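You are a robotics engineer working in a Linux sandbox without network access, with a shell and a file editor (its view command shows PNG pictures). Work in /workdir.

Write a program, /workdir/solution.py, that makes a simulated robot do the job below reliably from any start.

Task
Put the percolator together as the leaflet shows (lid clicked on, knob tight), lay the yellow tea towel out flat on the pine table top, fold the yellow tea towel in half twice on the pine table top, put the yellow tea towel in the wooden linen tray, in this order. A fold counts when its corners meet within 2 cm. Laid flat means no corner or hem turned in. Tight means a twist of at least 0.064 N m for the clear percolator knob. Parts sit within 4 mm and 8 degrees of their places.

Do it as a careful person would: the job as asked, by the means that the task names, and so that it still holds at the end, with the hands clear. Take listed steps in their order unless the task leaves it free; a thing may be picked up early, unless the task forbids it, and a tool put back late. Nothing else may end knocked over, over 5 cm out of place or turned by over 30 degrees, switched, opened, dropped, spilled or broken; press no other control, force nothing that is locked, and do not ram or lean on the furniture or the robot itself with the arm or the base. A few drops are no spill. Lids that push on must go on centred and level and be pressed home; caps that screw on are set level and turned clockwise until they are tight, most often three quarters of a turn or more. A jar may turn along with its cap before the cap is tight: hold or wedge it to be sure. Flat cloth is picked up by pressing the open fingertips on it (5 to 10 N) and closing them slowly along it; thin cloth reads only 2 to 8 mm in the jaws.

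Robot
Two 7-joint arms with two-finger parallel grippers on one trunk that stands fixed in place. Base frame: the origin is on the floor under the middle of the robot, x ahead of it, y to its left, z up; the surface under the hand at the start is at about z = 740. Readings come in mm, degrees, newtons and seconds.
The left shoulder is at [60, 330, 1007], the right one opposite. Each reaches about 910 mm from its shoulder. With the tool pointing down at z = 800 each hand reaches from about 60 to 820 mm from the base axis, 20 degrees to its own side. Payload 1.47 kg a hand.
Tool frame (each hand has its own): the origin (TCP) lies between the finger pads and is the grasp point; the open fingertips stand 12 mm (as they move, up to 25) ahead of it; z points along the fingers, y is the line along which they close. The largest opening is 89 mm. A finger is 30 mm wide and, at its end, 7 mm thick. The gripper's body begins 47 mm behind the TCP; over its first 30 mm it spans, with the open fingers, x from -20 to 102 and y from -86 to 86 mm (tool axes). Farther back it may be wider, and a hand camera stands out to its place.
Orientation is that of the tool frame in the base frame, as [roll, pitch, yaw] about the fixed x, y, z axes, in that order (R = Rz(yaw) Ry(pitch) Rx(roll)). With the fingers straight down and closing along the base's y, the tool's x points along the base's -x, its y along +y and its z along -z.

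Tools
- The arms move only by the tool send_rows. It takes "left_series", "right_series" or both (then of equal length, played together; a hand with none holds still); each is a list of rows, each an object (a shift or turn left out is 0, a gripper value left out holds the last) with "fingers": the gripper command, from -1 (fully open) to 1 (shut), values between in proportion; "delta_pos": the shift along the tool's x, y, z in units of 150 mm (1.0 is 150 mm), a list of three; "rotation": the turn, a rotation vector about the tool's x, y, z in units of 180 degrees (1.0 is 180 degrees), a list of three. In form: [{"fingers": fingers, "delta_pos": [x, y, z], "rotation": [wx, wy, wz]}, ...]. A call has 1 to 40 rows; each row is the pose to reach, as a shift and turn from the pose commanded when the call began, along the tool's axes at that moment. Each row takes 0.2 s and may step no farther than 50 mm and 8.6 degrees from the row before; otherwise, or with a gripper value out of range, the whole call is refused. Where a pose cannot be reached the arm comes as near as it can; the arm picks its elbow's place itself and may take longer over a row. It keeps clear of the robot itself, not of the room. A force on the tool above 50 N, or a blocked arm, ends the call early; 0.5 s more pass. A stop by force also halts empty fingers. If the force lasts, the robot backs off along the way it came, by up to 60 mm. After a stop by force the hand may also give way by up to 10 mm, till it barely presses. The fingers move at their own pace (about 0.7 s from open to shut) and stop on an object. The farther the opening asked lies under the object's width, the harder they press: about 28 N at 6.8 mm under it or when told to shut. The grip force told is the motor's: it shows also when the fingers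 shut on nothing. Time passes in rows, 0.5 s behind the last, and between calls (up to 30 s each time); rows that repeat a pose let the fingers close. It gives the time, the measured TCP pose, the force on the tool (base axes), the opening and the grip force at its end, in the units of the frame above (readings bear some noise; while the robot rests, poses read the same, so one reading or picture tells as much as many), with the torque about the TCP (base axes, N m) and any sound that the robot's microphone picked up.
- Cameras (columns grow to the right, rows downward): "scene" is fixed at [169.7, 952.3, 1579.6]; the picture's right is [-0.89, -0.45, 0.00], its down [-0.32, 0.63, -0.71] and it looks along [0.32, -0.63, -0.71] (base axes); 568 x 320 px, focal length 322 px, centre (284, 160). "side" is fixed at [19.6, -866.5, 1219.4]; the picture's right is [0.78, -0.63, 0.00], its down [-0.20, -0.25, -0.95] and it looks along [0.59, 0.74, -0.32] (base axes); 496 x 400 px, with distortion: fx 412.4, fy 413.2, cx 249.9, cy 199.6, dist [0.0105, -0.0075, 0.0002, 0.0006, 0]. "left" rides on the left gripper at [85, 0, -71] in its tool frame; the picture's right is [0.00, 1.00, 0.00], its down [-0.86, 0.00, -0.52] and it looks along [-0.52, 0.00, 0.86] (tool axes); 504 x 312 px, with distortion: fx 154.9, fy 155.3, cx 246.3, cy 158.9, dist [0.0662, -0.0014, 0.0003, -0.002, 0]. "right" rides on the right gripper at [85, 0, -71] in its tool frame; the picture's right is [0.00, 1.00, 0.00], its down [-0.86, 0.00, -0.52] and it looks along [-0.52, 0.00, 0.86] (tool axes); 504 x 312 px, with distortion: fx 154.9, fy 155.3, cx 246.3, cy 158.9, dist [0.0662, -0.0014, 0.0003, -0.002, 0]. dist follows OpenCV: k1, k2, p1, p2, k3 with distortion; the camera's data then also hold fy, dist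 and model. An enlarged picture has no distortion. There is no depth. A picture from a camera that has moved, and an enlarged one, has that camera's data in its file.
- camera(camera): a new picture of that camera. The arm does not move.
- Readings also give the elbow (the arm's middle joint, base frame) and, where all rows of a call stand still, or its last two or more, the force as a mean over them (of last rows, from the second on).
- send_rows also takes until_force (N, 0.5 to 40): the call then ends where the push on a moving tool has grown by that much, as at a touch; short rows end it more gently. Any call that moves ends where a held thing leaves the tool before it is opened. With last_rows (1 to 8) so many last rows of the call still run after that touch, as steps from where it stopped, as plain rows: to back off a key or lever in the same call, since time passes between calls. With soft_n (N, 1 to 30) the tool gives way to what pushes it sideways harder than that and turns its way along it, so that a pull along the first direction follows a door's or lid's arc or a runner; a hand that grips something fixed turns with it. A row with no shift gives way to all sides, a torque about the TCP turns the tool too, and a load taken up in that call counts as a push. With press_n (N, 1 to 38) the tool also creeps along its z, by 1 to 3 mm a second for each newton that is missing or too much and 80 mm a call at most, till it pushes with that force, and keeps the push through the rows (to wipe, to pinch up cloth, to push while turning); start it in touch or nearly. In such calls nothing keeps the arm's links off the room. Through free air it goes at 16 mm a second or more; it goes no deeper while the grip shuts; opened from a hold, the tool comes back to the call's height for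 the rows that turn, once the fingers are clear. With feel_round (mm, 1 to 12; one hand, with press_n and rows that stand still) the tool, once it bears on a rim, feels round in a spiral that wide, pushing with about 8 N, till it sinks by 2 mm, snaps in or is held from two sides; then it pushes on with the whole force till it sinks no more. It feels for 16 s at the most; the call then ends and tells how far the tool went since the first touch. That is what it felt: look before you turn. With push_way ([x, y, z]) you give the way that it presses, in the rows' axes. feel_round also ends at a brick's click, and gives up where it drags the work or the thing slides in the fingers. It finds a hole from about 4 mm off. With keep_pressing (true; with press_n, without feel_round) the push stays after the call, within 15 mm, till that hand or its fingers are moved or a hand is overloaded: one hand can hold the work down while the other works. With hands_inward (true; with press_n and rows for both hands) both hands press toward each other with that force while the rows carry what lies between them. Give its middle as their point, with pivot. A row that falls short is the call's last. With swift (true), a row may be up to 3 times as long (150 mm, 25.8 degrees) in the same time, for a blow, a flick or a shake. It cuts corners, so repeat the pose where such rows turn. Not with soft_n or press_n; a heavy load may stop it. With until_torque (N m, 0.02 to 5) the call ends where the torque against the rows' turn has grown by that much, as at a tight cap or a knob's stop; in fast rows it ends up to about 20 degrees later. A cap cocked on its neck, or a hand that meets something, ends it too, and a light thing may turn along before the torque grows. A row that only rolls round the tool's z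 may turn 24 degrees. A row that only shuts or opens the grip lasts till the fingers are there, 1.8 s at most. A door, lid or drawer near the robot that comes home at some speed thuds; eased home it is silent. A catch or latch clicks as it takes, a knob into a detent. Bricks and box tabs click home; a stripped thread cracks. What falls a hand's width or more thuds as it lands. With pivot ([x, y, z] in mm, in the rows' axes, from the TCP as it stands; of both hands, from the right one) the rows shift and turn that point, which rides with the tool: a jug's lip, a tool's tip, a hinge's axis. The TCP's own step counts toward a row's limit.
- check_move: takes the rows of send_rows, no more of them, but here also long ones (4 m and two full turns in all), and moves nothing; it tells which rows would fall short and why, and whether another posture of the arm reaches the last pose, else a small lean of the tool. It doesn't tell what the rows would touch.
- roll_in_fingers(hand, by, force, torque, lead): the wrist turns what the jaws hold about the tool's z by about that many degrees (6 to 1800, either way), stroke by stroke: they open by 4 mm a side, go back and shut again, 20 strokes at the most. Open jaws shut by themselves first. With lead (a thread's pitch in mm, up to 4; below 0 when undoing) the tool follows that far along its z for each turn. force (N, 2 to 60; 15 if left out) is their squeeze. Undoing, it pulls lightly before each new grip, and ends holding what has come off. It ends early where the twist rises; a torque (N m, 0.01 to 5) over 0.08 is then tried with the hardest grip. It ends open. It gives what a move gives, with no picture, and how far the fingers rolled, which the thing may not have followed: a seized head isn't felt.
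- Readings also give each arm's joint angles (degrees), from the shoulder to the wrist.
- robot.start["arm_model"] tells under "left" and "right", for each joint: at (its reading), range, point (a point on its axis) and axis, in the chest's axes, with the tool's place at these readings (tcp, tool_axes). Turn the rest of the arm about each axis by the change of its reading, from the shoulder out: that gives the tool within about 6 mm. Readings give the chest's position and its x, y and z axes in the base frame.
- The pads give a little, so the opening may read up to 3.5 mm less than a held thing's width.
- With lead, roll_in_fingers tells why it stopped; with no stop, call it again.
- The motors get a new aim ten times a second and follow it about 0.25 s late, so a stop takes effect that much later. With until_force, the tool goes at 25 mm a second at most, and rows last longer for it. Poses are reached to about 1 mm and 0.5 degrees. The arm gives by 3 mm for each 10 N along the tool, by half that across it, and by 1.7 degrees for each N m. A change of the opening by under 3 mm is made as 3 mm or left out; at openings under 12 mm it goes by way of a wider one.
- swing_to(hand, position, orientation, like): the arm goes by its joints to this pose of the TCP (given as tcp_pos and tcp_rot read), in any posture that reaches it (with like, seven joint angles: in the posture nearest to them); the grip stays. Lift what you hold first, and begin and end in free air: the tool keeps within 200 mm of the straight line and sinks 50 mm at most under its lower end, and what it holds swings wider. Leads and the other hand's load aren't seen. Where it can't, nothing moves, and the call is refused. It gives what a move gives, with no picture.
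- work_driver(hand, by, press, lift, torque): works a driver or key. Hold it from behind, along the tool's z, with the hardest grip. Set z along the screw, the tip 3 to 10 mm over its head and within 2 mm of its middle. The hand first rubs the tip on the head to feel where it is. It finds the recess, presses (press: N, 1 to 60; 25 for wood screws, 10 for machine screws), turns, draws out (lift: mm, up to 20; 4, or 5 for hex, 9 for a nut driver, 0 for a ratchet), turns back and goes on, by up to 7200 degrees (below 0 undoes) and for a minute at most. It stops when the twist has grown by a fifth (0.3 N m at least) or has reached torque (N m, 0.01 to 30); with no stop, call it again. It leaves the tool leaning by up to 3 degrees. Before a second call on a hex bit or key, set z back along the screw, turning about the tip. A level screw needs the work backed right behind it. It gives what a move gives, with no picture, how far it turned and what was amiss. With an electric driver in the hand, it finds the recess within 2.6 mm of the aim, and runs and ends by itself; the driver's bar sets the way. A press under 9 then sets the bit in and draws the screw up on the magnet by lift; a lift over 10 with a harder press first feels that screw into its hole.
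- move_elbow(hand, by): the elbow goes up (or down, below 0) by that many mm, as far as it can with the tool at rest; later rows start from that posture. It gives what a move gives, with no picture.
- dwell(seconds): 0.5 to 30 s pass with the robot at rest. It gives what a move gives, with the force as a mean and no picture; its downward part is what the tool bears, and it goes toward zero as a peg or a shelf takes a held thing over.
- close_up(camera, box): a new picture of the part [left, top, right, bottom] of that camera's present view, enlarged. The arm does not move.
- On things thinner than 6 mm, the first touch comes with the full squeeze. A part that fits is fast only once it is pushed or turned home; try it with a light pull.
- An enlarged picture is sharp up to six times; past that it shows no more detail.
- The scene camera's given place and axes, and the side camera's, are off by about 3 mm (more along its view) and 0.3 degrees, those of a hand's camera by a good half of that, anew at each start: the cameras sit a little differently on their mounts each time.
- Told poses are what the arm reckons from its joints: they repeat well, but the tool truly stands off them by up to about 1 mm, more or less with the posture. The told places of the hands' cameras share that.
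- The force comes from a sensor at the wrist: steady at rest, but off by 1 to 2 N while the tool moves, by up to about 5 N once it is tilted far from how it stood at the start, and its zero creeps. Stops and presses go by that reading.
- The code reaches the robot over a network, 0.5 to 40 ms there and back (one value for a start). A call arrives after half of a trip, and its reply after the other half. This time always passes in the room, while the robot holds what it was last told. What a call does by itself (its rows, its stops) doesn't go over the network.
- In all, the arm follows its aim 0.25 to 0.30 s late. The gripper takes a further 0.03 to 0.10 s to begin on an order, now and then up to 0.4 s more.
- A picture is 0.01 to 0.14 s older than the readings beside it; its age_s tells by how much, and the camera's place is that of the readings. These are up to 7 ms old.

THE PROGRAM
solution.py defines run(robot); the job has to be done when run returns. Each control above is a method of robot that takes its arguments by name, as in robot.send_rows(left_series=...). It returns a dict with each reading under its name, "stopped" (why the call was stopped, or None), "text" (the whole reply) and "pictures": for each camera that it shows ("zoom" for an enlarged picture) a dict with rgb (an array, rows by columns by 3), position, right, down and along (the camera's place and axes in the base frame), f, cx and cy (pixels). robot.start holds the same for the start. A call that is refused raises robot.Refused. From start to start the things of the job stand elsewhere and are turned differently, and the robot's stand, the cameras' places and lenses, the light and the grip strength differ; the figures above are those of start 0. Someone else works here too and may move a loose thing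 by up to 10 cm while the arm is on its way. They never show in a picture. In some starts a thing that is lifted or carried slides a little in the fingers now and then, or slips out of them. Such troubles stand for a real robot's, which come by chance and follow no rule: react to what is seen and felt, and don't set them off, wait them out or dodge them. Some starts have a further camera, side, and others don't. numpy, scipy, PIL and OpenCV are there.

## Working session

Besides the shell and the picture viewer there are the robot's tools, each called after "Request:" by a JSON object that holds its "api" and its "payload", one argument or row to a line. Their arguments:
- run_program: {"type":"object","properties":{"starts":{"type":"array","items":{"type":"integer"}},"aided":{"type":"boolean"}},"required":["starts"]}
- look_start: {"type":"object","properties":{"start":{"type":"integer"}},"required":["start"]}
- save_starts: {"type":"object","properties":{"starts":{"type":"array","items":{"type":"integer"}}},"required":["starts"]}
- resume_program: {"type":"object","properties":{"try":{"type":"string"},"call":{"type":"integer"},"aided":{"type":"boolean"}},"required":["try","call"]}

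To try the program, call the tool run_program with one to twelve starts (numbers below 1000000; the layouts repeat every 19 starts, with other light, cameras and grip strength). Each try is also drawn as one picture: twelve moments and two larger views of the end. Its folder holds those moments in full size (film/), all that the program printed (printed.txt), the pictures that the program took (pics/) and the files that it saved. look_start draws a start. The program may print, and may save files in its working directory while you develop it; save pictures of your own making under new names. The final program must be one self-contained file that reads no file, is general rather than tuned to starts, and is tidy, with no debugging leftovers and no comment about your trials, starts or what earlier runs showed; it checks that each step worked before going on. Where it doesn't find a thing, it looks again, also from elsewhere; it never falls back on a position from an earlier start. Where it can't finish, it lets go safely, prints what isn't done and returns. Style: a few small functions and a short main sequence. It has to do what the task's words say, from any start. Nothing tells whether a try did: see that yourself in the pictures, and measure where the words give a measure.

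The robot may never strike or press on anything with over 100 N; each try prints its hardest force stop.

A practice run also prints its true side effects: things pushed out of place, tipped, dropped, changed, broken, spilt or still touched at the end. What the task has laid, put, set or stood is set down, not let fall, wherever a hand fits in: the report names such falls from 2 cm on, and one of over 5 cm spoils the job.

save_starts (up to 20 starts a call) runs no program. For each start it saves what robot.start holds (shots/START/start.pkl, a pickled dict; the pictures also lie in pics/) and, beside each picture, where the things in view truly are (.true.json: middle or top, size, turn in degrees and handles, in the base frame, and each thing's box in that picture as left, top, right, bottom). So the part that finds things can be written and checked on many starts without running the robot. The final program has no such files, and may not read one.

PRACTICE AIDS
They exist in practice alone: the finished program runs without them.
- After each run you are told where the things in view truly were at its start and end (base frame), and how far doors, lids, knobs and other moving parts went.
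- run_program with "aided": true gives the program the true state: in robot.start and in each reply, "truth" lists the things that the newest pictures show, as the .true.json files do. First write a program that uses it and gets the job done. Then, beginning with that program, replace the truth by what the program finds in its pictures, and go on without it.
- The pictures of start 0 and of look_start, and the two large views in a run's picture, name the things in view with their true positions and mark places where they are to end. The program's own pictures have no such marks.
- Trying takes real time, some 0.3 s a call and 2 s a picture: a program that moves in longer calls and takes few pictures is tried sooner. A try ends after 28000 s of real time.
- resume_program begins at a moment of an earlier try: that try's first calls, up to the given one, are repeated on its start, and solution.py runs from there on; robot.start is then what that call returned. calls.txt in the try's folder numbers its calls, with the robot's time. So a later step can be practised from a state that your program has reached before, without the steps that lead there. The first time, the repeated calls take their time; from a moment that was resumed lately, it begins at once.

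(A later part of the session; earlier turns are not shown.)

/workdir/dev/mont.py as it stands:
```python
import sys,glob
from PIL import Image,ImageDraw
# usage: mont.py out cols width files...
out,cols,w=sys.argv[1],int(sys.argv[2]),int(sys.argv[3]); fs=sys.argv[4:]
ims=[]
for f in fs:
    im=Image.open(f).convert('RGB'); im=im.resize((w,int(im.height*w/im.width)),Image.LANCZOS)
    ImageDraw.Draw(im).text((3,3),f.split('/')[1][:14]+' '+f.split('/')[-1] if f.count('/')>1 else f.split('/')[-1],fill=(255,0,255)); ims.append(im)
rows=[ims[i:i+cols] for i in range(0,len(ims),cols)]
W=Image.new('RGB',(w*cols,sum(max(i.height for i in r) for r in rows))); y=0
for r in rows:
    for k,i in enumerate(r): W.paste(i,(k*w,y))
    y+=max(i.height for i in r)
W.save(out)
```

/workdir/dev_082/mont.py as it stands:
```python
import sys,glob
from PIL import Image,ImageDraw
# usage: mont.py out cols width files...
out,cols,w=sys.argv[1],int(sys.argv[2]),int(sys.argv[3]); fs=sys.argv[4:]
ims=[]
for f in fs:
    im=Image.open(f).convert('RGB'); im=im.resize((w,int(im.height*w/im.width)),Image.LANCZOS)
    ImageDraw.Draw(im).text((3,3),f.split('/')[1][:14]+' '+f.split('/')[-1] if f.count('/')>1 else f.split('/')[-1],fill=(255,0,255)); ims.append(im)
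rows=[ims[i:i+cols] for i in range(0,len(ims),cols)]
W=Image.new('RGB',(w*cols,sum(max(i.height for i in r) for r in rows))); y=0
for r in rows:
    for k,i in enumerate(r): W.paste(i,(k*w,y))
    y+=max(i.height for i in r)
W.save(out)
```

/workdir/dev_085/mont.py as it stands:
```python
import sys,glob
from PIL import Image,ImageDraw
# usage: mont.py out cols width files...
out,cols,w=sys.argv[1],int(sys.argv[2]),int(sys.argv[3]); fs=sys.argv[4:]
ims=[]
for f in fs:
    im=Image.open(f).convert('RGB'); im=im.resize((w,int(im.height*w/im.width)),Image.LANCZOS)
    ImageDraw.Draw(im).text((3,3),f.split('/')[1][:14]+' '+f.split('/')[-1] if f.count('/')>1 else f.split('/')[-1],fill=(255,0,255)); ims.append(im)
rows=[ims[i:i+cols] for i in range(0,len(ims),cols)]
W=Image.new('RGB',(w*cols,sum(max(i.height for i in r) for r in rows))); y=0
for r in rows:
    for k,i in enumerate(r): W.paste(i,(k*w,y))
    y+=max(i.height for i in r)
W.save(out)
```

Request:
{"api": "run_program", "payload": {
  "starts": [57,58,59,60,62,67,68,70,72,73,74,75],
  "aided": true
}}

```text
start 57: the program ran to its end; ended at 1778 s after 1010 calls; force stops 0; side effects: none; picture: runs/090_start57/film.png
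truly, at the start (base frame, mm): percolator pot middle [642.0, 453.0, 802.0], turned -110.0 degrees; pump stem middle [478.0, 328.0, 808.0], turned -87.0 degrees; grounds basket middle [470.0, 421.0, 764.0], turned -87.0 degrees; spreader plate middle [367.0, 337.0, 750.0], turned -87.0 degrees; percolator lid middle [365.0, 462.0, 756.0], turned -87.0 degrees; clear percolator knob middle [468.0, 510.0, 758.0], turned -87.0 degrees; yellow tea towel middle [495.0, 66.0, 764.0], its own corners [[411.0, -12.0, 741.0], [472.0, 118.0, 741.0], [432.0, 136.0, 741.0], [576.0, -43.0, 741.0]], 21% lying open; pine table top top [670.0, 98.0, 740.0], turned 90.0 degrees; linen box top [506.0, -154.0, 746.0], turned -92.0 degrees; draining tray middle [415.0, 415.0, 746.0], turned -87.0 degrees; wooden linen tray middle [506.0, -154.0, 762.0], turned -92.0 degrees; percolator leaflet middle [770.0, 98.0, 873.0], turned -90.0 degrees
truly, at the end (base frame, mm): percolator pot middle [657.0, 453.0, 802.0], turned -132.0 degrees; pump stem middle [664.0, 460.0, 808.0], turned -97.0 degrees; grounds basket middle [664.0, 460.0, 834.0], turned -110.0 degrees; spreader plate middle [664.0, 459.0, 860.0], turned -98.0 degrees; percolator lid middle [664.0, 460.0, 872.0], turned -120.0 degrees; clear percolator knob middle [664.0, 460.0, 887.0], turned 59.0 degrees; yellow tea towel middle [495.0, -160.0, 750.0], its own corners [[604.0, -88.0, 758.0], [599.0, -87.0, 747.0], [595.0, -78.0, 747.0], [589.0, -102.0, 768.0]], 26% lying open; pine table top top [670.0, 98.0, 740.0], turned 90.0 degrees; linen box top [497.0, -154.0, 746.0], turned -92.0 degrees; draining tray middle [466.0, 418.0, 746.0], turned -77.0 degrees; ginger tin middle [435.0, -635.0, 778.0], turned -95.0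 degrees; nutmeg tin middle [515.0, -635.0, 778.0], turned -84.0 degrees; paprika tin middle [440.0, -730.0, 778.0], turned -86.0 degrees

start 58: the program ran to its end; ended at 2082 s after 1264 calls; force stops 0; side effects: none; picture: runs/090_start58/film.png
truly, at the start (base frame, mm): percolator pot middle [595.0, 433.0, 802.0], turned -15.0 degrees; pump stem middle [396.0, 312.0, 808.0], turned -94.0 degrees; grounds basket middle [398.0, 405.0, 764.0], turned -94.0 degrees; spreader plate middle [287.0, 333.0, 750.0], turned -94.0 degrees; percolator lid middle [298.0, 458.0, 756.0], turned -94.0 degrees; clear percolator knob middle [407.0, 493.0, 758.0], turned -94.0 degrees; yellow tea towel middle [445.0, 68.0, 768.0], its own corners [[354.0, 24.0, 741.0], [444.0, 117.0, 741.0], [386.0, 158.0, 741.0], [504.0, -56.0, 741.0]], 21% lying open; linen box top [448.0, -255.0, 746.0], turned -82.0 degrees; draining tray middle [343.0, 405.0, 746.0], turned -94.0 degrees; percolator leaflet middle [660.0, 111.0, 873.0], turned -95.0 degrees; swivel spout middle [650.0, 655.0, 792.0], turned -90.0 degrees; spout rest middle [653.0, 655.0, 763.0], turned -90.0 degrees; wooden linen tray middle [448.0, -255.0, 762.0], turned -82.0 degrees; nylon bearing ring middle [555.0, 755.0, 744.0], turned -90.0 degrees
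truly, at the end (base frame, mm): percolator pot middle [611.0, 428.0, 802.0], turned -42.0 degrees; pump stem middle [604.0, 434.0, 808.0], turned -105.0 degrees; grounds basket middle [604.0, 433.0, 834.0], turned -121.0 degrees; spreader plate middle [604.0, 433.0, 860.0], turned -109.0 degrees; percolator lid middle [604.0, 434.0, 872.0], turned -137.0 degrees; clear percolator knob middle [604.0, 434.0, 887.0], turned 46.0 degrees; yellow tea towel middle [448.0, -273.0, 749.0], its own corners [[542.0, -181.0, 748.0], [539.0, -182.0, 751.0], [536.0, -176.0, 752.0], [537.0, -180.0, 747.0]], 26% lying open; pine table top top [620.0, 98.0, 740.0], turned 90.0 degrees; linen box top [448.0, -258.0, 746.0], turned -82.0 degrees; draining tray middle [343.0, 405.0, 746.0], turned -94.0 degrees; ginger tin middle [385.0, -635.0, 778.0], turned -95.0 degrees; nutmeg tin middle [465.0, -635.0, 778.0], turned -84.0 degrees; wooden linen tray middle [448.0, -258.0, 762.0], turned -82.0 degrees; moving label middle [605.0, -615.0, 815.0], turned -90.0 degrees; paprika tin middle [390.0, -730.0, 778.0], turned -86.0 degrees; oregano tin middle [470.0, -730.0, 778.0], turned -93.0 degrees

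start 59: the program ran to its end; ended at 810 s after 496 calls; force stops 0; side effects: none; picture: runs/090_start59/film.png
truly, at the start (base frame, mm): percolator pot middle [570.0, 303.0, 802.0], turned 85.0 degrees; pump stem middle [438.0, 139.0, 808.0], turned -85.0 degrees; grounds basket middle [427.0, 232.0, 764.0], turned -85.0 degrees; spreader plate middle [327.0, 146.0, 750.0], turned -85.0 degrees; percolator lid middle [321.0, 271.0, 756.0], turned -85.0 degrees; clear percolator knob middle [423.0, 321.0, 758.0], turned -85.0 degrees; yellow tea towel middle [436.0, -98.0, 770.0], its own corners [[349.0, -154.0, 741.0], [428.0, -42.0, 741.0], [373.0, -4.0, 741.0], [545.0, -186.0, 781.0]], 19% lying open; pine table top top [620.0, -52.0, 740.0], turned 90.0 degrees; linen box top [427.0, -305.0, 746.0], turned -66.0 degrees; draining tray middle [373.0, 224.0, 746.0], turned -85.0 degrees; wooden linen tray middle [427.0, -305.0, 762.0], turned -66.0 degrees
truly, at the end (base frame, mm): percolator pot middle [588.0, 288.0, 802.0], turned 52.0 degrees; pump stem middle [583.0, 281.0, 808.0], turned -96.0 degrees; grounds basket middle [583.0, 281.0, 834.0], turned -108.0 degrees; spreader plate middle [583.0, 281.0, 860.0], turned -85.0 degrees; percolator lid middle [582.0, 281.0, 872.0], turned -110.0 degrees; clear percolator knob middle [582.0, 281.0, 887.0], turned 58.0 degrees; yellow tea towel middle [423.0, -319.0, 749.0], its own corners [[492.0, -208.0, 748.0], [485.0, -205.0, 751.0], [484.0, -200.0, 753.0], [482.0, -206.0, 747.0]], 27% lying open; pine table top top [620.0, -52.0, 740.0], turned 90.0 degrees; linen box top [424.0, -307.0, 746.0], turned -67.0 degrees; wooden linen tray middle [424.0, -307.0, 762.0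], turned -67.0 degrees; draining tray middle [373.0, 224.0, 746.0], turned -85.0 degrees; nylon bearing ring middle [555.0, 605.0, 744.0], turned -90.0 degrees; swivel spout middle [650.0, 505.0, 792.0], turned -90.0 degrees

start 60: the program ran to its end; ended at 815 s after 509 calls; force stops 0; side effects: none; picture: runs/090_start60/film.png
truly, at the start (base frame, mm): percolator pot middle [641.0, 378.0, 802.0], turned 130.0 degrees; pump stem middle [479.0, 236.0, 808.0], turned -80.0 degrees; grounds basket middle [460.0, 328.0, 764.0], turned -80.0 degrees; spreader plate middle [368.0, 232.0, 750.0], turned -80.0 degrees; percolator lid middle [350.0, 356.0, 756.0], turned -80.0 degrees; clear percolator knob middle [448.0, 416.0, 758.0], turned -80.0 degrees; yellow tea towel middle [508.0, -11.0, 766.0], its own corners [[423.0, -80.0, 741.0], [499.0, 39.0, 741.0], [454.0, 68.0, 761.0], [606.0, -95.0, 741.0]], 20% lying open; pine table top top [670.0, -2.0, 740.0], turned 90.0 degrees; linen box top [453.0, -307.0, 746.0], turned -97.0 degrees; draining tray middle [406.0, 315.0, 746.0], turned -80.0 degrees; wooden linen tray middle [453.0, -307.0, 762.0], turned -97.0 degrees
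truly, at the end (base frame, mm): percolator pot middle [659.0, 374.0, 802.0], turned 110.0 degrees; pump stem middle [663.0, 364.0, 808.0], turned -83.0 degrees; grounds basket middle [663.0, 364.0, 834.0], turned -95.0 degrees; spreader plate middle [663.0, 364.0, 860.0], turned -78.0 degrees; percolator lid middle [662.0, 365.0, 872.0], turned -100.0 degrees; clear percolator knob middle [662.0, 365.0, 887.0], turned 71.0 degrees; yellow tea towel middle [446.0, -314.0, 750.0], its own corners [[559.0, -248.0, 750.0], [562.0, -253.0, 749.0], [565.0, -254.0, 747.0], [550.0, -251.0, 764.0]], 26% lying open; pine table top top [670.0, -2.0, 740.0], turned 90.0 degrees; linen box top [452.0, -309.0, 746.0], turned -98.0 degrees; draining tray middle [406.0, 315.0, 746.0], turned -80.0 degrees; wooden linen tray middle [452.0, -309.0, 762.0], turned -98.0 degrees; ginger tin middle [435.0, -735.0, 778.0], turned -95.0 degrees

start 62: the program ran to its end; ended at 1776 s after 996 calls; force stops 0; side effects: none; picture: runs/090_start62/film.png
truly, at the start (base frame, mm): percolator pot middle [557.0, 432.0, 802.0], turned 156.0 degrees; pump stem middle [402.0, 332.0, 808.0], turned -88.0 degrees; grounds basket middle [396.0, 425.0, 764.0], turned -88.0 degrees; spreader plate middle [291.0, 343.0, 750.0], turned -88.0 degrees; percolator lid middle [291.0, 468.0, 756.0], turned -88.0 degrees; clear percolator knob middle [396.0, 514.0, 758.0], turned -88.0 degrees; yellow tea towel middle [452.0, 87.0, 769.0], its own corners [[370.0, 15.0, 741.0], [440.0, 128.0, 741.0], [395.0, 167.0, 741.0], [536.0, 0.0, 741.0]], 19% lying open; pine table top top [620.0, 98.0, 740.0], turned 90.0 degrees; linen box top [436.0, -236.0, 746.0], turned -94.0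 degrees; percolator leaflet middle [714.0, 105.0, 873.0], turned -90.0 degrees; draining tray middle [341.0, 420.0, 746.0], turned -88.0 degrees; wooden linen tray middle [436.0, -236.0, 762.0], turned -94.0 degrees
truly, at the end (base frame, mm): percolator pot middle [573.0, 435.0, 802.0], turned 146.0 degrees; pump stem middle [582.0, 430.0, 808.0], turned -86.0 degrees; grounds basket middle [582.0, 431.0, 834.0], turned -103.0 degrees; spreader plate middle [582.0, 430.0, 860.0], turned -90.0 degrees; percolator lid middle [581.0, 430.0, 872.0], turned -118.0 degrees; clear percolator knob middle [581.0, 430.0, 887.0], turned 64.0 degrees; yellow tea towel middle [417.0, -239.0, 750.0], its own corners [[514.0, -156.0, 767.0], [508.0, -151.0, 747.0], [515.0, -152.0, 747.0], [512.0, -150.0, 750.0]], 26% lying open; pine table top top [620.0, 98.0, 740.0], turned 90.0 degrees; linen box top [431.0, -240.0, 746.0], turned -94.0 degrees; draining tray middle [341.0, 420.0, 746.0], turned -88.0 degrees; ginger tin middle [385.0, -635.0, 778.0], turned -95.0 degrees; nutmeg tin middle [465.0, -635.0, 778.0], turned -84.0 degrees; wooden linen tray middle [431.0, -240.0, 762.0], turned -94.0 degrees; moving label middle [605.0, -615.0, 815.0], turned -90.0 degrees; paprika tin middle [390.0, -730.0, 778.0], turned -86.0 degrees; oregano tin middle [470.0, -730.0, 778.0], turned -93.0 degrees

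start 67: the program ran to its end; ended at 1003 s after 608 calls; force stops 0; side effects: none; picture: runs/090_start67/film.png
truly, at the start (base frame, mm): percolator pot middle [585.0, 320.0, 802.0], turned -130.0 degrees; pump stem middle [397.0, 204.0, 808.0], turned -96.0 degrees; grounds basket middle [404.0, 297.0, 764.0], turned -96.0 degrees; spreader plate middle [289.0, 231.0, 750.0], turned -96.0 degrees; percolator lid middle [307.0, 355.0, 756.0], turned -96.0 degrees; clear percolator knob middle [417.0, 385.0, 758.0], turned -96.0 degrees; yellow tea towel middle [428.0, -73.0, 770.0], its own corners [[344.0, -139.0, 741.0], [419.0, -14.0, 741.0], [374.0, 5.0, 741.0], [511.0, -164.0, 741.0]], 19% lying open; pine table top top [620.0, -2.0, 740.0], turned 90.0 degrees; linen box top [379.0, -332.0, 746.0], turned -85.0 degrees; draining tray middle [349.0, 300.0, 746.0], turned -96.0 degrees; percolator leaflet middle [700.0, -24.0, 873.0], turned -92.0 degrees; wooden linen tray middle [379.0, -332.0, 762.0], turned -85.0 degrees
truly, at the end (base frame, mm): percolator pot middle [599.0, 320.0, 802.0], turned -137.0 degrees; pump stem middle [606.0, 326.0, 808.0], turned -84.0 degrees; grounds basket middle [606.0, 326.0, 834.0], turned -100.0 degrees; spreader plate middle [607.0, 326.0, 860.0], turned -87.0 degrees; percolator lid middle [606.0, 326.0, 872.0], turned -111.0 degrees; clear percolator knob middle [606.0, 326.0, 887.0], turned 66.0 degrees; yellow tea towel middle [375.0, -346.0, 750.0], its own corners [[467.0, -253.0, 756.0], [466.0, -261.0, 747.0], [474.0, -259.0, 749.0], [469.0, -256.0, 751.0]], 26% lying open; pine table top top [620.0, -2.0, 740.0], turned 90.0 degrees; linen box top [381.0, -334.0, 746.0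], turned -85.0 degrees; wooden linen tray middle [381.0, -334.0, 762.0], turned -85.0 degrees; draining tray middle [349.0, 300.0, 746.0], turned -96.0 degrees; ginger tin middle [385.0, -735.0, 778.0], turned -95.0 degrees; nutmeg tin middle [465.0, -735.0, 778.0], turned -84.0 degrees; swivel spout middle [650.0, 555.0, 792.0], turned -90.0 degrees

start 68: the program ran to its end; ended at 1500 s after 864 calls; force stops 0; side effects: none; picture: runs/090_start68/film.png
truly, at the start (base frame, mm): percolator pot middle [592.0, 484.0, 802.0], turned 75.0 degrees; pump stem middle [421.0, 294.0, 808.0], turned -96.0 degrees; grounds basket middle [428.0, 387.0, 764.0], turned -96.0 degrees; spreader plate middle [313.0, 320.0, 750.0], turned -96.0 degrees; percolator lid middle [330.0, 444.0, 756.0], turned -96.0 degrees; clear percolator knob middle [440.0, 475.0, 758.0], turned -96.0 degrees; yellow tea towel middle [403.0, 50.0, 766.0], its own corners [[327.0, -33.0, 741.0], [378.0, 94.0, 741.0], [346.0, 115.0, 741.0], [518.0, -13.0, 743.0]], 20% lying open; pine table top top [620.0, 98.0, 740.0], turned 90.0 degrees; linen box top [406.0, -227.0, 746.0], turned -90.0 degrees; draining tray middle [373.0, 390.0, 746.0], turned -96.0 degrees; percolator leaflet middle [713.0, 83.0, 873.0], turned -91.0 degrees; wooden linen tray middle [406.0, -227.0, 762.0], turned -90.0 degrees; swivel spout middle [650.0, 655.0, 792.0], turned -90.0 degrees
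truly, at the end (base frame, mm): percolator pot middle [610.0, 477.0, 802.0], turned 50.0 degrees; pump stem middle [605.0, 469.0, 808.0], turned -97.0 degrees; grounds basket middle [605.0, 469.0, 834.0], turned -114.0 degrees; spreader plate middle [605.0, 469.0, 860.0], turned -109.0 degrees; percolator lid middle [604.0, 469.0, 872.0], turned -127.0 degrees; clear percolator knob middle [604.0, 469.0, 887.0], turned 54.0 degrees; yellow tea towel middle [398.0, -239.0, 751.0], its own corners [[504.0, -168.0, 755.0], [507.0, -185.0, 747.0], [514.0, -170.0, 747.0], [505.0, -166.0, 750.0]], 26% lying open; pine table top top [620.0, 98.0, 740.0], turned 90.0 degrees; linen box top [402.0, -228.0, 746.0], turned -91.0 degrees; draining tray middle [373.0, 390.0, 746.0], turned -96.0 degrees; ginger tin middle [385.0, -635.0, 778.0], turned -95.0 degrees; nutmeg tin middle [465.0, -635.0, 778.0], turned -84.0 degrees; wooden linen tray middle [402.0, -228.0, 762.0], turned -91.0 degrees; moving label middle [605.0, -615.0, 815.0], turned -90.0 degrees; paprika tin middle [390.0, -730.0, 778.0], turned -86.0 degrees; oregano tin middle [470.0, -730.0, 778.0], turned -93.0 degrees

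start 70: the program ran to its end; ended at 1122 s after 645 calls; force stops 0; side effects: none; picture: runs/090_start70/film.png
truly, at the start (base frame, mm): percolator pot middle [539.0, 283.0, 802.0], turned 103.0 degrees; pump stem middle [396.0, 270.0, 808.0], turned -95.0 degrees; grounds basket middle [401.0, 362.0, 764.0], turned -95.0 degrees; spreader plate middle [288.0, 294.0, 750.0], turned -95.0 degrees; percolator lid middle [302.0, 418.0, 756.0], turned -95.0 degrees; clear percolator knob middle [412.0, 451.0, 758.0], turned -95.0 degrees; yellow tea towel middle [446.0, 49.0, 768.0], its own corners [[354.0, -13.0, 741.0], [435.0, 108.0, 741.0], [387.0, 149.0, 741.0], [505.0, -71.0, 741.0]], 21% lying open; pine table top top [620.0, 48.0, 740.0], turned 90.0 degrees; linen box top [421.0, -291.0, 746.0], turned -97.0 degrees; wooden linen tray middle [421.0, -291.0, 762.0], turned -97.0 degrees; draining tray middle [346.0, 364.0, 746.0], turned -95.0 degrees; percolator leaflet middle [720.0, 48.0, 873.0], turned -90.0 degrees
truly, at the end (base frame, mm): percolator pot middle [555.0, 281.0, 802.0], turned 85.0 degrees; pump stem middle [554.0, 271.0, 808.0], turned -109.0 degrees; grounds basket middle [554.0, 271.0, 834.0], turned -125.0 degrees; spreader plate middle [554.0, 270.0, 860.0], turned -110.0 degrees; percolator lid middle [554.0, 271.0, 872.0], turned -139.0 degrees; clear percolator knob middle [554.0, 271.0, 887.0], turned 42.0 degrees; yellow tea towel middle [409.0, -298.0, 750.0], its own corners [[518.0, -224.0, 756.0], [518.0, -225.0, 754.0], [517.0, -225.0, 748.0], [511.0, -225.0, 763.0]], 26% lying open; pine table top top [620.0, 48.0, 740.0], turned 90.0 degrees; linen box top [416.0, -291.0, 746.0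], turned -97.0 degrees; draining tray middle [346.0, 364.0, 746.0], turned -95.0 degrees; wooden linen tray middle [416.0, -291.0, 762.0], turned -97.0 degrees; ginger tin middle [385.0, -685.0, 778.0], turned -95.0 degrees; nutmeg tin middle [465.0, -685.0, 778.0], turned -84.0 degrees; moving label middle [605.0, -665.0, 815.0], turned -90.0 degrees

start 72: the program ran to its end; ended at 775 s after 484 calls; force stops 0; side effects: none; picture: runs/090_start72/film.png
truly, at the start (base frame, mm): percolator pot middle [606.0, 266.0, 802.0], turned 86.0 degrees; pump stem middle [476.0, 191.0, 808.0], turned -81.0 degrees; grounds basket middle [459.0, 282.0, 764.0], turned -81.0 degrees; spreader plate middle [366.0, 188.0, 750.0], turned -81.0 degrees; percolator lid middle [349.0, 312.0, 756.0], turned -81.0 degrees; clear percolator knob middle [447.0, 371.0, 758.0], turned -81.0 degrees; yellow tea towel middle [463.0, -31.0, 768.0], its own corners [[381.0, -101.0, 741.0], [449.0, 25.0, 741.0], [402.0, 39.0, 741.0], [544.0, -154.0, 741.0]], 23% lying open; pine table top top [670.0, -2.0, 740.0], turned 90.0 degrees; linen box top [463.0, -290.0, 746.0], turned -79.0 degrees; wooden linen tray middle [463.0, -290.0, 762.0], turned -79.0 degrees; draining tray middle [405.0, 271.0, 746.0], turned -81.0 degrees
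truly, at the end (base frame, mm): percolator pot middle [620.0, 257.0, 802.0], turned 64.0 degrees; pump stem middle [617.0, 248.0, 808.0], turned -92.0 degrees; grounds basket middle [617.0, 248.0, 834.0], turned -104.0 degrees; spreader plate middle [617.0, 248.0, 860.0], turned -85.0 degrees; percolator lid middle [616.0, 249.0, 872.0], turned -105.0 degrees; clear percolator knob middle [616.0, 249.0, 887.0], turned 64.0 degrees; yellow tea towel middle [457.0, -299.0, 749.0], its own corners [[537.0, -194.0, 752.0], [539.0, -196.0, 749.0], [541.0, -197.0, 747.0], [531.0, -194.0, 752.0]], 26% lying open; pine table top top [670.0, -2.0, 740.0], turned 90.0 degrees; linen box top [457.0, -292.0, 746.0], turned -77.0 degrees; wooden linen tray middle [457.0, -292.0, 762.0], turned -77.0 degrees; draining tray middle [405.0, 271.0, 746.0], turned -81.0 degrees; ginger tin middle [435.0, -735.0, 778.0], turned -95.0 degrees

start 73: the program ran to its end; ended at 818 s after 511 calls; force stops 0; side effects: none; picture: runs/090_start73/film.png
truly, at the start (base frame, mm): percolator pot middle [596.0, 311.0, 802.0], turned -80.0 degrees; pump stem middle [407.0, 247.0, 808.0], turned -87.0 degrees; grounds basket middle [400.0, 340.0, 764.0], turned -87.0 degrees; spreader plate middle [297.0, 257.0, 750.0], turned -87.0 degrees; percolator lid middle [295.0, 382.0, 756.0], turned -87.0 degrees; clear percolator knob middle [399.0, 429.0, 758.0], turned -87.0 degrees; yellow tea towel middle [385.0, -25.0, 768.0], its own corners [[306.0, -89.0, 741.0], [376.0, 28.0, 741.0], [331.0, 61.0, 741.0], [475.0, -124.0, 741.0]], 21% lying open; pine table top top [620.0, -2.0, 740.0], turned 90.0 degrees; linen box top [416.0, -283.0, 746.0], turned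 -116.0 degrees; percolator leaflet middle [720.0, -2.0, 873.0], turned -90.0 degrees; wooden linen tray middle [416.0, -283.0, 762.0], turned -116.0 degrees; draining tray middle [345.0, 335.0, 746.0], turned -87.0 degrees
truly, at the end (base frame, mm): percolator pot middle [611.0, 313.0, 802.0], turned -103.0 degrees; pump stem middle [613.0, 321.0, 808.0], turned -98.0 degrees; grounds basket middle [613.0, 321.0, 834.0], turned -114.0 degrees; spreader plate middle [614.0, 321.0, 860.0], turned -104.0 degrees; percolator lid middle [613.0, 322.0, 872.0], turned -126.0 degrees; clear percolator knob middle [613.0, 322.0, 887.0], turned 54.0 degrees; yellow tea towel middle [411.0, -289.0, 749.0], its own corners [[540.0, -260.0, 749.0], [539.0, -258.0, 749.0], [539.0, -258.0, 747.0], [532.0, -252.0, 753.0]], 26% lying open; pine table top top [620.0, -2.0, 740.0], turned 90.0 degrees; linen box top [417.0, -283.0, 746.0], turned -116.0 degrees; draining tray middle [345.0, 335.0, 746.0], turned -87.0 degrees; wooden linen tray middle [417.0, -283.0, 762.0], turned -116.0 degrees; ginger tin middle [385.0, -735.0, 778.0], turned -95.0 degrees; nutmeg tin middle [465.0, -735.0, 778.0], turned -84.0 degrees; swivel spout middle [650.0, 555.0, 792.0], turned -90.0 degrees

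start 74: the program ran to its end; ended at 1988 s after 1122 calls; force stops 0; side effects: none; picture: runs/090_start74/film.png
truly, at the start (base frame, mm): percolator pot middle [551.0, 424.0, 802.0], turned -40.0 degrees; pump stem middle [396.0, 290.0, 808.0], turned -89.0 degrees; grounds basket middle [392.0, 383.0, 764.0], turned -89.0 degrees; spreader plate middle [286.0, 304.0, 750.0], turned -89.0 degrees; percolator lid middle [289.0, 429.0, 756.0], turned -89.0 degrees; clear percolator knob middle [395.0, 472.0, 758.0], turned -89.0 degrees; yellow tea towel middle [483.0, 61.0, 767.0], its own corners [[384.0, 19.0, 741.0], [481.0, 116.0, 741.0], [457.0, 159.0, 759.0], [541.0, -46.0, 741.0]], 22% lying open; pine table top top [620.0, 48.0, 740.0], turned 90.0 degrees; linen box top [386.0, -236.0, 746.0], turned -96.0 degrees; draining tray middle [338.0, 380.0, 746.0], turned -89.0 degrees; wooden linen tray middle [386.0, -236.0, 762.0], turned -96.0 degrees; percolator leaflet middle [696.0, 46.0, 873.0], turned -93.0 degrees
truly, at the end (base frame, mm): percolator pot middle [567.0, 422.0, 802.0], turned -64.0 degrees; pump stem middle [563.0, 430.0, 808.0], turned -95.0 degrees; grounds basket middle [563.0, 430.0, 834.0], turned -111.0 degrees; spreader plate middle [563.0, 429.0, 860.0], turned -95.0 degrees; percolator lid middle [563.0, 430.0, 872.0], turned -125.0 degrees; clear percolator knob middle [563.0, 430.0, 887.0], turned 56.0 degrees; yellow tea towel middle [369.0, -243.0, 750.0], its own corners [[475.0, -171.0, 764.0], [471.0, -167.0, 747.0], [477.0, -167.0, 750.0], [475.0, -167.0, 751.0]], 26% lying open; pine table top top [620.0, 48.0, 740.0], turned 90.0 degrees; linen box top [386.0, -236.0, 746.0],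 turned -96.0 degrees; draining tray middle [338.0, 380.0, 746.0], turned -89.0 degrees; ginger tin middle [385.0, -685.0, 778.0], turned -95.0 degrees; wooden linen tray middle [386.0, -236.0, 762.0], turned -96.0 degrees; nutmeg tin middle [465.0, -685.0, 778.0], turned -84.0 degrees; moving label middle [605.0, -665.0, 815.0], turned -90.0 degrees

start 75: the program ran to its end; ended at 1143 s after 714 calls; force stops 0; side effects: none; picture: runs/090_start75/film.png
truly, at the start (base frame, mm): percolator pot middle [590.0, 469.0, 802.0], turned -137.0 degrees; pump stem middle [404.0, 316.0, 808.0], turned -89.0 degrees; grounds basket middle [399.0, 409.0, 764.0], turned -89.0 degrees; spreader plate middle [293.0, 329.0, 750.0], turned -89.0 degrees; percolator lid middle [295.0, 454.0, 756.0], turned -89.0 degrees; clear percolator knob middle [400.0, 498.0, 758.0], turned -89.0 degrees; yellow tea towel middle [401.0, 70.0, 765.0], its own corners [[308.0, 19.0, 741.0], [395.0, 129.0, 741.0], [334.0, 159.0, 741.0], [500.0, -21.0, 741.0]], 21% lying open; linen box top [377.0, -230.0, 746.0], turned -92.0 degrees; percolator leaflet middle [667.0, 105.0, 873.0], turned -82.0 degrees; draining tray middle [344.0, 405.0, 746.0], turned -89.0 degrees; swivel spout middle [650.0, 655.0, 792.0], turned -90.0 degrees; wooden linen tray middle [377.0, -230.0, 762.0], turned -92.0 degrees; spout rest middle [653.0, 655.0, 763.0], turned -90.0 degrees; nylon bearing ring middle [555.0, 755.0, 744.0], turned -90.0 degrees
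truly, at the end (base frame, mm): percolator pot middle [603.0, 475.0, 802.0], turned -154.0 degrees; pump stem middle [613.0, 480.0, 808.0], turned -88.0 degrees; grounds basket middle [613.0, 480.0, 834.0], turned -106.0 degrees; spreader plate middle [613.0, 480.0, 860.0], turned -91.0 degrees; percolator lid middle [612.0, 479.0, 872.0], turned -118.0 degrees; clear percolator knob middle [612.0, 479.0, 887.0], turned 67.0 degrees; yellow tea towel middle [368.0, -234.0, 749.0], its own corners [[463.0, -146.0, 762.0], [458.0, -144.0, 747.0], [465.0, -145.0, 752.0], [463.0, -144.0, 756.0]], 26% lying open; pine table top top [620.0, 98.0, 740.0], turned 90.0 degrees; linen box top [378.0, -230.0, 746.0], turned -92.0 degrees; draining tray middle [344.0, 405.0, 746.0], turned -89.0 degrees; ginger tin middle [385.0, -635.0, 778.0], turned -95.0 degrees; nutmeg tin middle [465.0, -635.0, 778.0], turned -84.0 degrees; wooden linen tray middle [378.0, -230.0, 762.0], turned -92.0 degrees; moving label middle [605.0, -615.0, 815.0], turned -90.0 degrees; paprika tin middle [390.0, -730.0, 778.0], turned -86.0 degrees; oregano tin middle [470.0, -730.0, 778.0], turned -93.0 degrees
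```

```bash
cd /workdir; ./ev3.py 090
```

```text
57: 21 40 T 55 63 41 T 54 88 96 101 96 101 half9 50 patted<17 xy10 z17> !do not meet 36 T !be carried on 20 22 T !s 19 52 T 53 90 90 !in the hand 90 90 100 half10 50 patted<22 xy13 z20> home<32 xy24 z21> DONE 1777
58: 21 47 T 55 71 64 !in the hand 64 62 45 T 54 63 47 T 50 91 43 T 58 67 !in the hand 66 72 75 !in the hand 74 85 88 87 86 81 85 89 90 84 92 91 91 96 95 99 100 half5 50 patted<11 xy11 z2> home<8 xy7 z5> DONE 2081
59: 21 37 T 57 84 100 half5 50 patted<12 xy10 z8> home<12 xy11 z6> DONE 809
60: 20 !in the hand 21 40 T 62 81 99 half6 50 patted<18 xy11 z14> home<22 xy15 z17> DONE 815
62: 19 39 T 55 89 89 100 half5 50 patted<12 xy12 z10> !do not meet 37 T !s 31 50 T 40 36 T 56 71 48 T 57 68 63 !in the hand 63 89 100 half6 49 patted<11 xy10 z7> home<21 xy7 z20> DONE 1776
67: !where it was 19 T !s 20 45 T 54 66 37 T 55 90 100 half3 51 patted<10 xy8 z7> home<12 xy9 z9> DONE 1003
68: 21 37 T 55 75 100 half4 51 patted<10 xy10 z4> !do not meet 10 T !s 15 32 T 58 34 T 54 71 96 97 100 half20 50 patted<32 xy31 z7> home<19 xy19 z8> DONE 1500
70: 21 28 T 62 88 86 34 T 48 35 T 62 51 T 56 84 99 half5 51 patted<13 xy9 z11> home<16 xy7 z15> DONE 1121
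72: 22 40 T 55 72 99 half6 50 patted<8 xy7 z4> home<11 xy10 z5> DONE 774
73: !where it was 21 38 T 56 88 101 half6 52 patted<8 xy8 z5> home<12 xy11 z6> DONE 818
74: 47 T 59 100 half3 51 patted<14 xy10 z10> !do not meet 39 T 44 83 99 half6 51 patted<19 xy17 z9> !do not meet 28 T !s 49 T 57 39 40 T 49 54 T 57 95 100 half7 51 patted<14 xy12 z8> home<17 xy6 z17> DONE 1988
75: STOP send_rows t 132.7 l  stopped in row 1 (left hand): it sank and bears again, or is hel STOP send_rows t 132.7 r  stopped in row 1 (left hand): it sank and bears again, or is hel 22 44 T 56 77 88 89 95 93 85 86 98 92 102 half5 52 patted<12 xy10 z10> home<15 xy7 z15> DONE 1142
```

```bash
cd /workdir; for s in 57 60 62 68 74 70 75; do echo == $s; grep -E '^\[ *[0-9]+\] +(P (half|folded|smoothed|patted|in|end) |LIFT|TROUBLE the folded|box 217)' runs/090_start$s/log.txt | cut -c9-120; done
```

```text
== 57
P half     <438> 344,-332,742  350,97,743    347,106,741   345,-331,741  |
P folded   <24> 358,115,756   355,102,742   350,108,741   351,104,765   |
   box 217.5 172.0 sizes [ 9.9 -1.1 -3.5 -4.4] askew 4 stray 9.6 missing 10.2
P smoothed <17> 358,119,750   355,110,743   352,112,741   352,113,758   |
   box 217.5 172.0 sizes [13.5 -1.6 -2.6 -3. ] askew 5 stray 5.5 missing 8.1
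P patted   <17> 359,120,750   355,111,743   352,113,741   350,114,758   |
   box 217.5 172.0 sizes [12.8 -0.7 -2.6 -2.3] askew 5 stray 7.1 missing 8.7
   box 217.5 172.0 sizes [ 4.7 -2.5  3.6 -1.8] askew 5 stray 3.6 missing 2.7
LIFT 7.3 4.3
P in       <37> 352,-162,754  340,-176,747  322,-183,747  346,-168,763  |
   box 217.5 172.0 sizes [15.2 -6.1 -1.2 23.1] askew 6 stray 17.2 missing 22.3
   box 217.5 172.0 sizes [16.9 -7.9 -1.6 19.7] askew 6 stray 16.2 missing 22.6
   box 217.5 172.0 sizes [14.1 -4.9 -0.3 25.7] askew 6 stray 16.8 missing 21.9
TROUBLE the folded towel's corners do not meet
P half     <441> 343,-333,742  346,98,743    345,108,741   345,-329,741  |
P folded   <25> 356,115,754   354,109,743   350,110,741   354,98,763    |
   box 217.5 172.0 sizes [12.4 -0.4 -5.  -4.3] askew 5 stray 7.5 missing 8.7
P smoothed <23> 355,117,751   352,111,743   349,112,741   354,105,762   |
   box 217.5 172.0 sizes [12.9 -1.6 -3.7 -5.3] askew 5 stray 4.6 missing 7.1
P patted   <23> 355,117,751   353,111,743   350,113,741   356,104,761   |
   box 217.5 172.0 sizes [11.2 -0.  -3.2 -5.7] askew 4 stray 4.9 missing 6.2
   box 217.5 172.0 sizes [ 5.  -2.5  3.1 -5.5] askew 4 stray 3.9 missing 3.8
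LIFT 7.3 6.8
P in       <30> 341,-169,758  341,-174,747  331,-178,747  351,-181,769  |
   box 217.5 172.0 sizes [ 8.3 -7.5  0.1 -2. ] askew 2 stray 8.8 missing 7.1
P end      <32> 341,-168,757  341,-173,747  332,-178,747  356,-183,768  |
   box 217.5 172.0 sizes [ 7.8 -7.   0.4 -2.9] askew 2 stray 8.2 missing 5.9
== 60
P half     <441> 344,-341,749  347,94,744    349,100,741   342,-338,741  |
P folded   <27> 346,95,744    347,97,743    348,101,741   344,81,758    |
   box 217.5 172.0 sizes [ 9.  -1.8  1.7 -1.2] askew 2 stray 6.2 missing 6.8
P smoothed <19> 345,97,744    346,98,743    347,102,741   346,91,757    |
   box 217.5 172.0 sizes [ 6.7 -1.8 -0.1 -2. ] askew 2 stray 4.3 missing 6.2
P patted   <18> 345,98,743    347,99,742    348,102,741   344,91,755    |
   box 217.5 172.0 sizes [ 4.6 -1.4  3.6 -1.9] askew 2 stray 4.1 missing 5.2
   box 217.5 172.0 sizes [ 0.1 -2.7  0.3 -1. ] askew 3 stray 4.0 missing 5.8
LIFT 9.6 7.2
P in       <23> 339,-193,751  339,-189,749  339,-187,747  344,-200,765  |
   box 217.5 172.0 sizes [ 2.6 -4.8  1.4 -2.9] askew 2 stray 4.9 missing 4.7
P end      <23> 336,-192,750  341,-188,749  342,-186,747  340,-201,764  |
   box 217.5 172.0 sizes [ 4.5 -6.9 -0.2  1.6] askew 2 stray 4.7 missing 7.0
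== 62
P half     <440> 324,-332,742  324,103,743   324,108,741   325,-329,741  |
P folded   <18> 334,120,745   329,108,743   329,113,741   327,106,753   |
   box 217.5 172.0 sizes [ 6.  -4.  -2.9 -3.7] askew 6 stray 5.7 missing 7.4
P smoothed <12> 334,127,745   330,116,743   330,121,741   329,120,752   |
   box 217.5 172.0 sizes [ 6.6 -4.7 -2.1 -4.6] askew 6 stray 4.4 missing 4.9
P patted   <13> 336,128,745   331,117,743   331,122,741   327,121,751   |
   box 217.5 172.0 sizes [ 5.9 -5.5 -2.  -2.5] askew 6 stray 4.1 missing 6.3
   box 217.5 172.0 sizes [ 8.  -3.4  0.8 -3.5] askew 6 stray 5.5 missing 5.4
LIFT 7.2 7.6
P in       <18> 358,-152,752  344,-162,749  344,-163,747  351,-163,758  |
   box 217.5 172.0 sizes [16.3 -4.  -3.5  7.3] askew 9 stray 8.8 missing 13.1
P end      <19> 359,-150,752  345,-161,749  345,-162,747  352,-162,758  |
   box 217.5 172.0 sizes [15.9 -3.9 -3.8  7.4] askew 9 stray 8.2 missing 12.7
   box 217.5 172.0 sizes [14.7 -4.8 -3.1  7.6] askew 9 stray 8.0 missing 12.3
   box 217.5 172.0 sizes [15.9 -3.1 -2.8  6.9] askew 9 stray 8.2 missing 12.7
TROUBLE the folded towel's corners do not meet
P half     <440> 334,-337,741  324,101,741   325,103,742   331,-331,745  |
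P folded   <15> 319,108,754   324,102,741   326,105,742   321,102,741   |
   box 217.5 172.0 sizes [ 2.9  1.8  4.9 -2.9] askew 3 stray 7.3 missing 8.7
P smoothed <13> 319,113,752   326,111,741   328,113,742   322,110,742   |
   box 217.5 172.0 sizes [ 1.1  0.5  4.8 -1.9] askew 2 stray 7.4 missing 8.5
P patted   <12> 318,113,748   326,110,741   328,113,742   322,110,742   |
   box 217.5 172.0 sizes [ 0.1  0.5  5.4 -1.3] askew 2 stray 7.6 missing 8.3
   box 217.5 172.0 sizes [ 2.6 -0.5  6.4  0. ] askew 2 stray 7.4 missing 8.7
LIFT 8.0 7.6
P in       <22> 319,-189,768  314,-195,747  313,-189,748  312,-191,750  |
   box 217.5 172.0 sizes [ 6.4 -7.6  4.6 -1.9] askew 10 stray 4.6 missing 6.4
P end      <21> 320,-189,767  315,-195,747  315,-189,747  313,-191,750  |
   box 217.5 172.0 sizes [ 4.7 -7.4  4.9 -2.1] askew 10 stray 4.1 missing 5.5
== 68
P half     <440> 326,-331,743  325,105,743   325,109,741   326,-329,741  |
P folded   <15> 329,116,745   328,108,743   327,111,741   321,103,747   |
   box 217.5 172.0 sizes [ 5.7  3.5 -3.5 -3.4] askew 4 stray 8.0 missing 8.0
P smoothed <9> 329,120,745   328,113,743   327,115,741   323,114,746   |
   box 217.5 172.0 sizes [ 4.2  3.5 -0.4 -4.7] askew 4 stray 4.6 missing 7.4
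P patted   <11> 330,121,745   329,113,743   328,116,741   322,114,745   |
   box 217.5 172.0 sizes [ 4.7  0.  -1.4 -1. ] askew 4 stray 6.9 missing 4.8
   box 217.5 172.0 sizes [ 5.9  0.   1.7 -1.1] askew 3 stray 7.2 missing 4.2
LIFT 7.2 6.1
P in       <24> 343,-159,751  344,-161,747  326,-175,747  335,-169,753  |
   box 217.5 172.0 sizes [20.2 -6.5 -2.3 12. ] askew 4 stray 9.3 missing 14.5
   box 217.5 172.0 sizes [21.2 -4.6 -4.4  7.5] askew 4 stray 8.9 missing 14.3
   box 217.5 172.0 sizes [19.3 -6.3 -1.2 14.8] askew 4 stray 9.9 missing 15.2
TROUBLE the folded towel's corners do not meet
P half     <435> 326,-324,746  349,110,741   329,110,741   325,-324,748  |
P folded   <34> 319,101,748   350,113,741   332,113,741   324,100,741   |
   box 217.5 172.0 sizes [ 1.3  1.6 -1.1  1.9] askew 3 stray 7.5 missing 11.5
P smoothed <31> 321,113,748   351,118,741   333,120,741   326,112,742   |
   box 217.5 172.0 sizes [ 2.6  2.1  0.1 -2.4] askew 3 stray 7.1 missing 7.5
P patted   <32> 320,113,748   351,118,741   332,121,741   325,112,741   |
   box 217.5 172.0 sizes [ 2.2  2.8  1.  -3.5] askew 4 stray 9.3 missing 7.9
   box 217.5 172.0 sizes [ 3.4  1.2  3.3 -1. ] askew 3 stray 6.6 missing 6.8
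LIFT 6.1 4.0
P in       <18> 349,-167,757  364,-164,747  349,-157,747  346,-166,750  |
   box 217.5 172.0 sizes [ 6.5  2.7  0.8 -0.9] askew 7 stray 3.3 missing 5.6
P end      <20> 348,-166,755  366,-163,747  351,-156,747  346,-165,750  |
   box 217.5 172.0 sizes [ 7.3  2.8  1.1 -0.3] askew 7 stray 3.8 missing 6.0
== 74
P half     <439> 325,-349,741  326,87,741    325,90,746    325,-346,743  |
P folded   <14> 318,96,748    327,88,741    326,92,743    325,95,744    |
   box 217.5 172.0 sizes [ 6.6 -7.3  1.7  9.1] askew 2 stray 6.4 missing 5.1
P smoothed <13> 320,104,749   328,98,741    328,102,743   326,105,744   |
   box 217.5 172.0 sizes [ 4.1 -7.7  3.4  8.5] askew 3 stray 4.7 missing 3.4
P patted   <15> 320,104,751   329,98,741    328,102,743   326,106,744   |
   box 217.5 172.0 sizes [ 3.2 -7.3  2.8 10. ] askew 3 stray 5.1 missing 4.4
   box 217.5 172.0 sizes [ 3.8 -7.   3.9  8.6] askew 3 stray 7.2 missing 4.2
LIFT 4.1 7.6
P in       <46> 349,-188,755  318,-221,747  348,-188,748  347,-186,749  |
   box 217.5 172.0 sizes [ 13.4 -16.    5.   33. ] askew 11 stray 22.7 missing 31.8
   box 217.5 172.0 sizes [ 16.4 -17.3   4.4  31.3] askew 11 stray 23.2 missing 33.4
   box 217.5 172.0 sizes [ 11.9 -14.9   4.4  33.7] askew 11 stray 22.2 missing 32.1
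TROUBLE the folded towel's corners do not meet
P half     <438> 324,-346,741  333,90,741    329,92,743    324,-340,746  |
P folded   <19> 317,95,749    334,92,741    330,93,742    324,91,744    |
   box 217.5 172.0 sizes [ 4.9 -4.9  3.  12.9] askew 2 stray 6.1 missing 8.0
P smoothed <19> 318,99,751    334,96,741    330,98,742    325,95,744    |
   box 217.5 172.0 sizes [ 5.3 -5.   3.4 12.6] askew 3 stray 6.2 missing 7.6
P patted   <20> 318,100,750   335,96,741    331,98,742    325,96,744    |
   box 217.5 172.0 sizes [ 3.5 -4.8  3.6 13. ] askew 3 stray 5.5 missing 7.8
   box 217.5 172.0 sizes [ 4.6 -4.7  4.5 12.1] askew 3 stray 6.4 missing 8.6
LIFT 4.1 8.0
P in       <43> 345,-193,754  317,-224,747  347,-193,747  346,-194,749  |
   box 217.5 172.0 sizes [ 14.4 -17.3   4.5  32.2] askew 11 stray 22.1 missing 30.3
   box 217.5 172.0 sizes [ 15.7 -17.5   4.4  28.9] askew 10 stray 21.1 missing 29.8
   box 217.5 172.0 sizes [ 12.8 -15.    3.3  33.8] askew 11 stray 22.1 missing 30.3
TROUBLE the folded towel's corners do not meet
P half     <439> 325,-346,741  328,92,741    326,93,746    326,-339,749  |
P folded   <17> 318,96,754    328,93,741    327,95,745    325,90,745    |
   box 217.5 172.0 sizes [ 8.5 -5.8  1.4  8.1] askew 2 stray 6.4 missing 3.8
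P smoothed <15> 319,101,752   328,98,741    327,100,744   325,96,745    |
   box 217.5 172.0 sizes [ 5.6 -6.3  2.8  8. ] askew 2 stray 6.5 missing 3.1
P patted   <14> 317,100,749   329,100,741   328,102,743   325,98,745    |
   box 217.5 172.0 sizes [ 4.4 -6.4  3.6  9.7] askew 2 stray 6.0 missing 4.6
   box 217.5 172.0 sizes [ 4.6 -5.2  4.8  8.4] askew 2 stray 6.1 missing 5.3
LIFT 6.9 8.0
P in       <22> 337,-202,768  332,-207,747  331,-201,750  332,-203,752  |
   box 217.5 172.0 sizes [ 5.3 -5.7  4.3 -6. ] askew 5 stray 3.9 missing 3.3
P end      <18> 337,-203,764  333,-207,747  332,-201,750  332,-203,751  |
   box 217.5 172.0 sizes [ 4.1 -6.2  5.3 -4.5] askew 5 stray 3.7 missing 2.6
== 70
P half     <437> 326,-345,743  327,87,753    328,92,747    326,-343,741  |
P folded   <21> 327,92,749    330,94,748    330,95,742    322,81,756    |
   box 217.5 172.0 sizes [ 1.6 -6.1 -1.2  2.7] askew 3 stray 4.2 missing 6.8
P smoothed <14> 327,96,748    330,97,747    330,97,742    325,93,754    |
   box 217.5 172.0 sizes [ 0.1 -5.   0.4  0.5] askew 3 stray 4.2 missing 2.9
P patted   <14> 327,97,747    331,98,746    330,98,742    323,93,753    |
   box 217.5 172.0 sizes [-0.4 -5.  -0.3  2.1] askew 3 stray 4.1 missing 1.5
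   box 217.5 172.0 sizes [ 1.5 -4.   2.1  0.8] askew 3 stray 3.6 missing 2.4
LIFT 11.2 7.2
P in       <17> 331,-200,757  332,-200,755  332,-201,748  333,-206,764  |
   box 217.5 172.0 sizes [ 2.9 -2.5 -2.1 -5.2] askew 6 stray 2.5 missing 4.9
P end      <16> 332,-199,756  333,-199,754  333,-200,748  334,-206,763  |
   box 217.5 172.0 sizes [ 2.2 -3.1 -1.7 -4.7] askew 5 stray 3.3 missing 5.0
== 75
P half     <440> 327,-334,741  327,101,741   328,106,747   324,-329,744  |
P folded   <14> 324,112,752   331,106,741   334,110,744   331,109,746   |
   box 217.5 172.0 sizes [12.7  4.5  0.8 -0.4] askew 3 stray 3.5 missing 5.1
P smoothed <12> 329,117,752   334,115,741   337,119,744   334,118,745   |
   box 217.5 172.0 sizes [ 9.7  1.9  2.1 -0.1] askew 4 stray 4.1 missing 4.9
P patted   <12> 327,118,751   334,116,741   337,120,744   334,119,745   |
   box 217.5 172.0 sizes [11.8  1.9  1.3  0.5] askew 4 stray 4.8 missing 5.9
   box 217.5 172.0 sizes [4.3 0.2 5.6 1.2] askew 3 stray 8.3 missing 4.5
LIFT 8.0 7.7
P in       <17> 322,-190,763  320,-195,747  320,-187,752  319,-190,756  |
   box 217.5 172.0 sizes [ 6.  -4.7  5.  -6.7] askew 8 stray 4.2 missing 4.2
P end      <15> 322,-190,761  321,-195,747  321,-187,751  320,-190,755  |
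   box 217.5 172.0 sizes [ 4.5 -4.1  5.9 -6.3] askew 8 stray 4.1 missing 4.6
```

```bash
cd /workdir; for s in 57 60 62 74; do ls runs/090_start$s/p[0-9]*.png | tail -2; done; ls runs/090_start62/film | head -20; ls runs/090_start62/pics | tail -22; python3 dev/mont.py /tmp/m.png 4 420 $(for s in 57 60 62 74; do ls runs/090_start$s/p[0-9]*.png | sort -V | tail -1; done) $(for s in 68 70 75 58; do ls runs/090_start$s/p[0-9]*.png | sort -V | tail -1; done)
```

```text
runs/090_start57/p52_.png
runs/090_start57/p53_.png
runs/090_start60/p16_.png
runs/090_start60/p17_.png
runs/090_start62/p49_.png
runs/090_start62/p50_.png
runs/090_start74/p53_.png
runs/090_start74/p54_.png
00_0s.png
01_79s.png
02_182s.png
03_357s.png
04_600s.png
05_715s.png
06_955s.png
07_1253s.png
08_1523s.png
09_1563s.png
10_1705s.png
11_1776s.png
969_zoom.json
969_zoom.png
970_left.json
970_left.png
971_zoom.json
971_zoom.png
975_right.json
975_right.png
976_zoom.json
976_zoom.png
984_right.json
984_right.png
985_zoom.json
985_zoom.png
989_left.json
989_left.png
990_zoom.json
990_zoom.png
991_left.json
991_left.png
992_zoom.json
992_zoom.png
```

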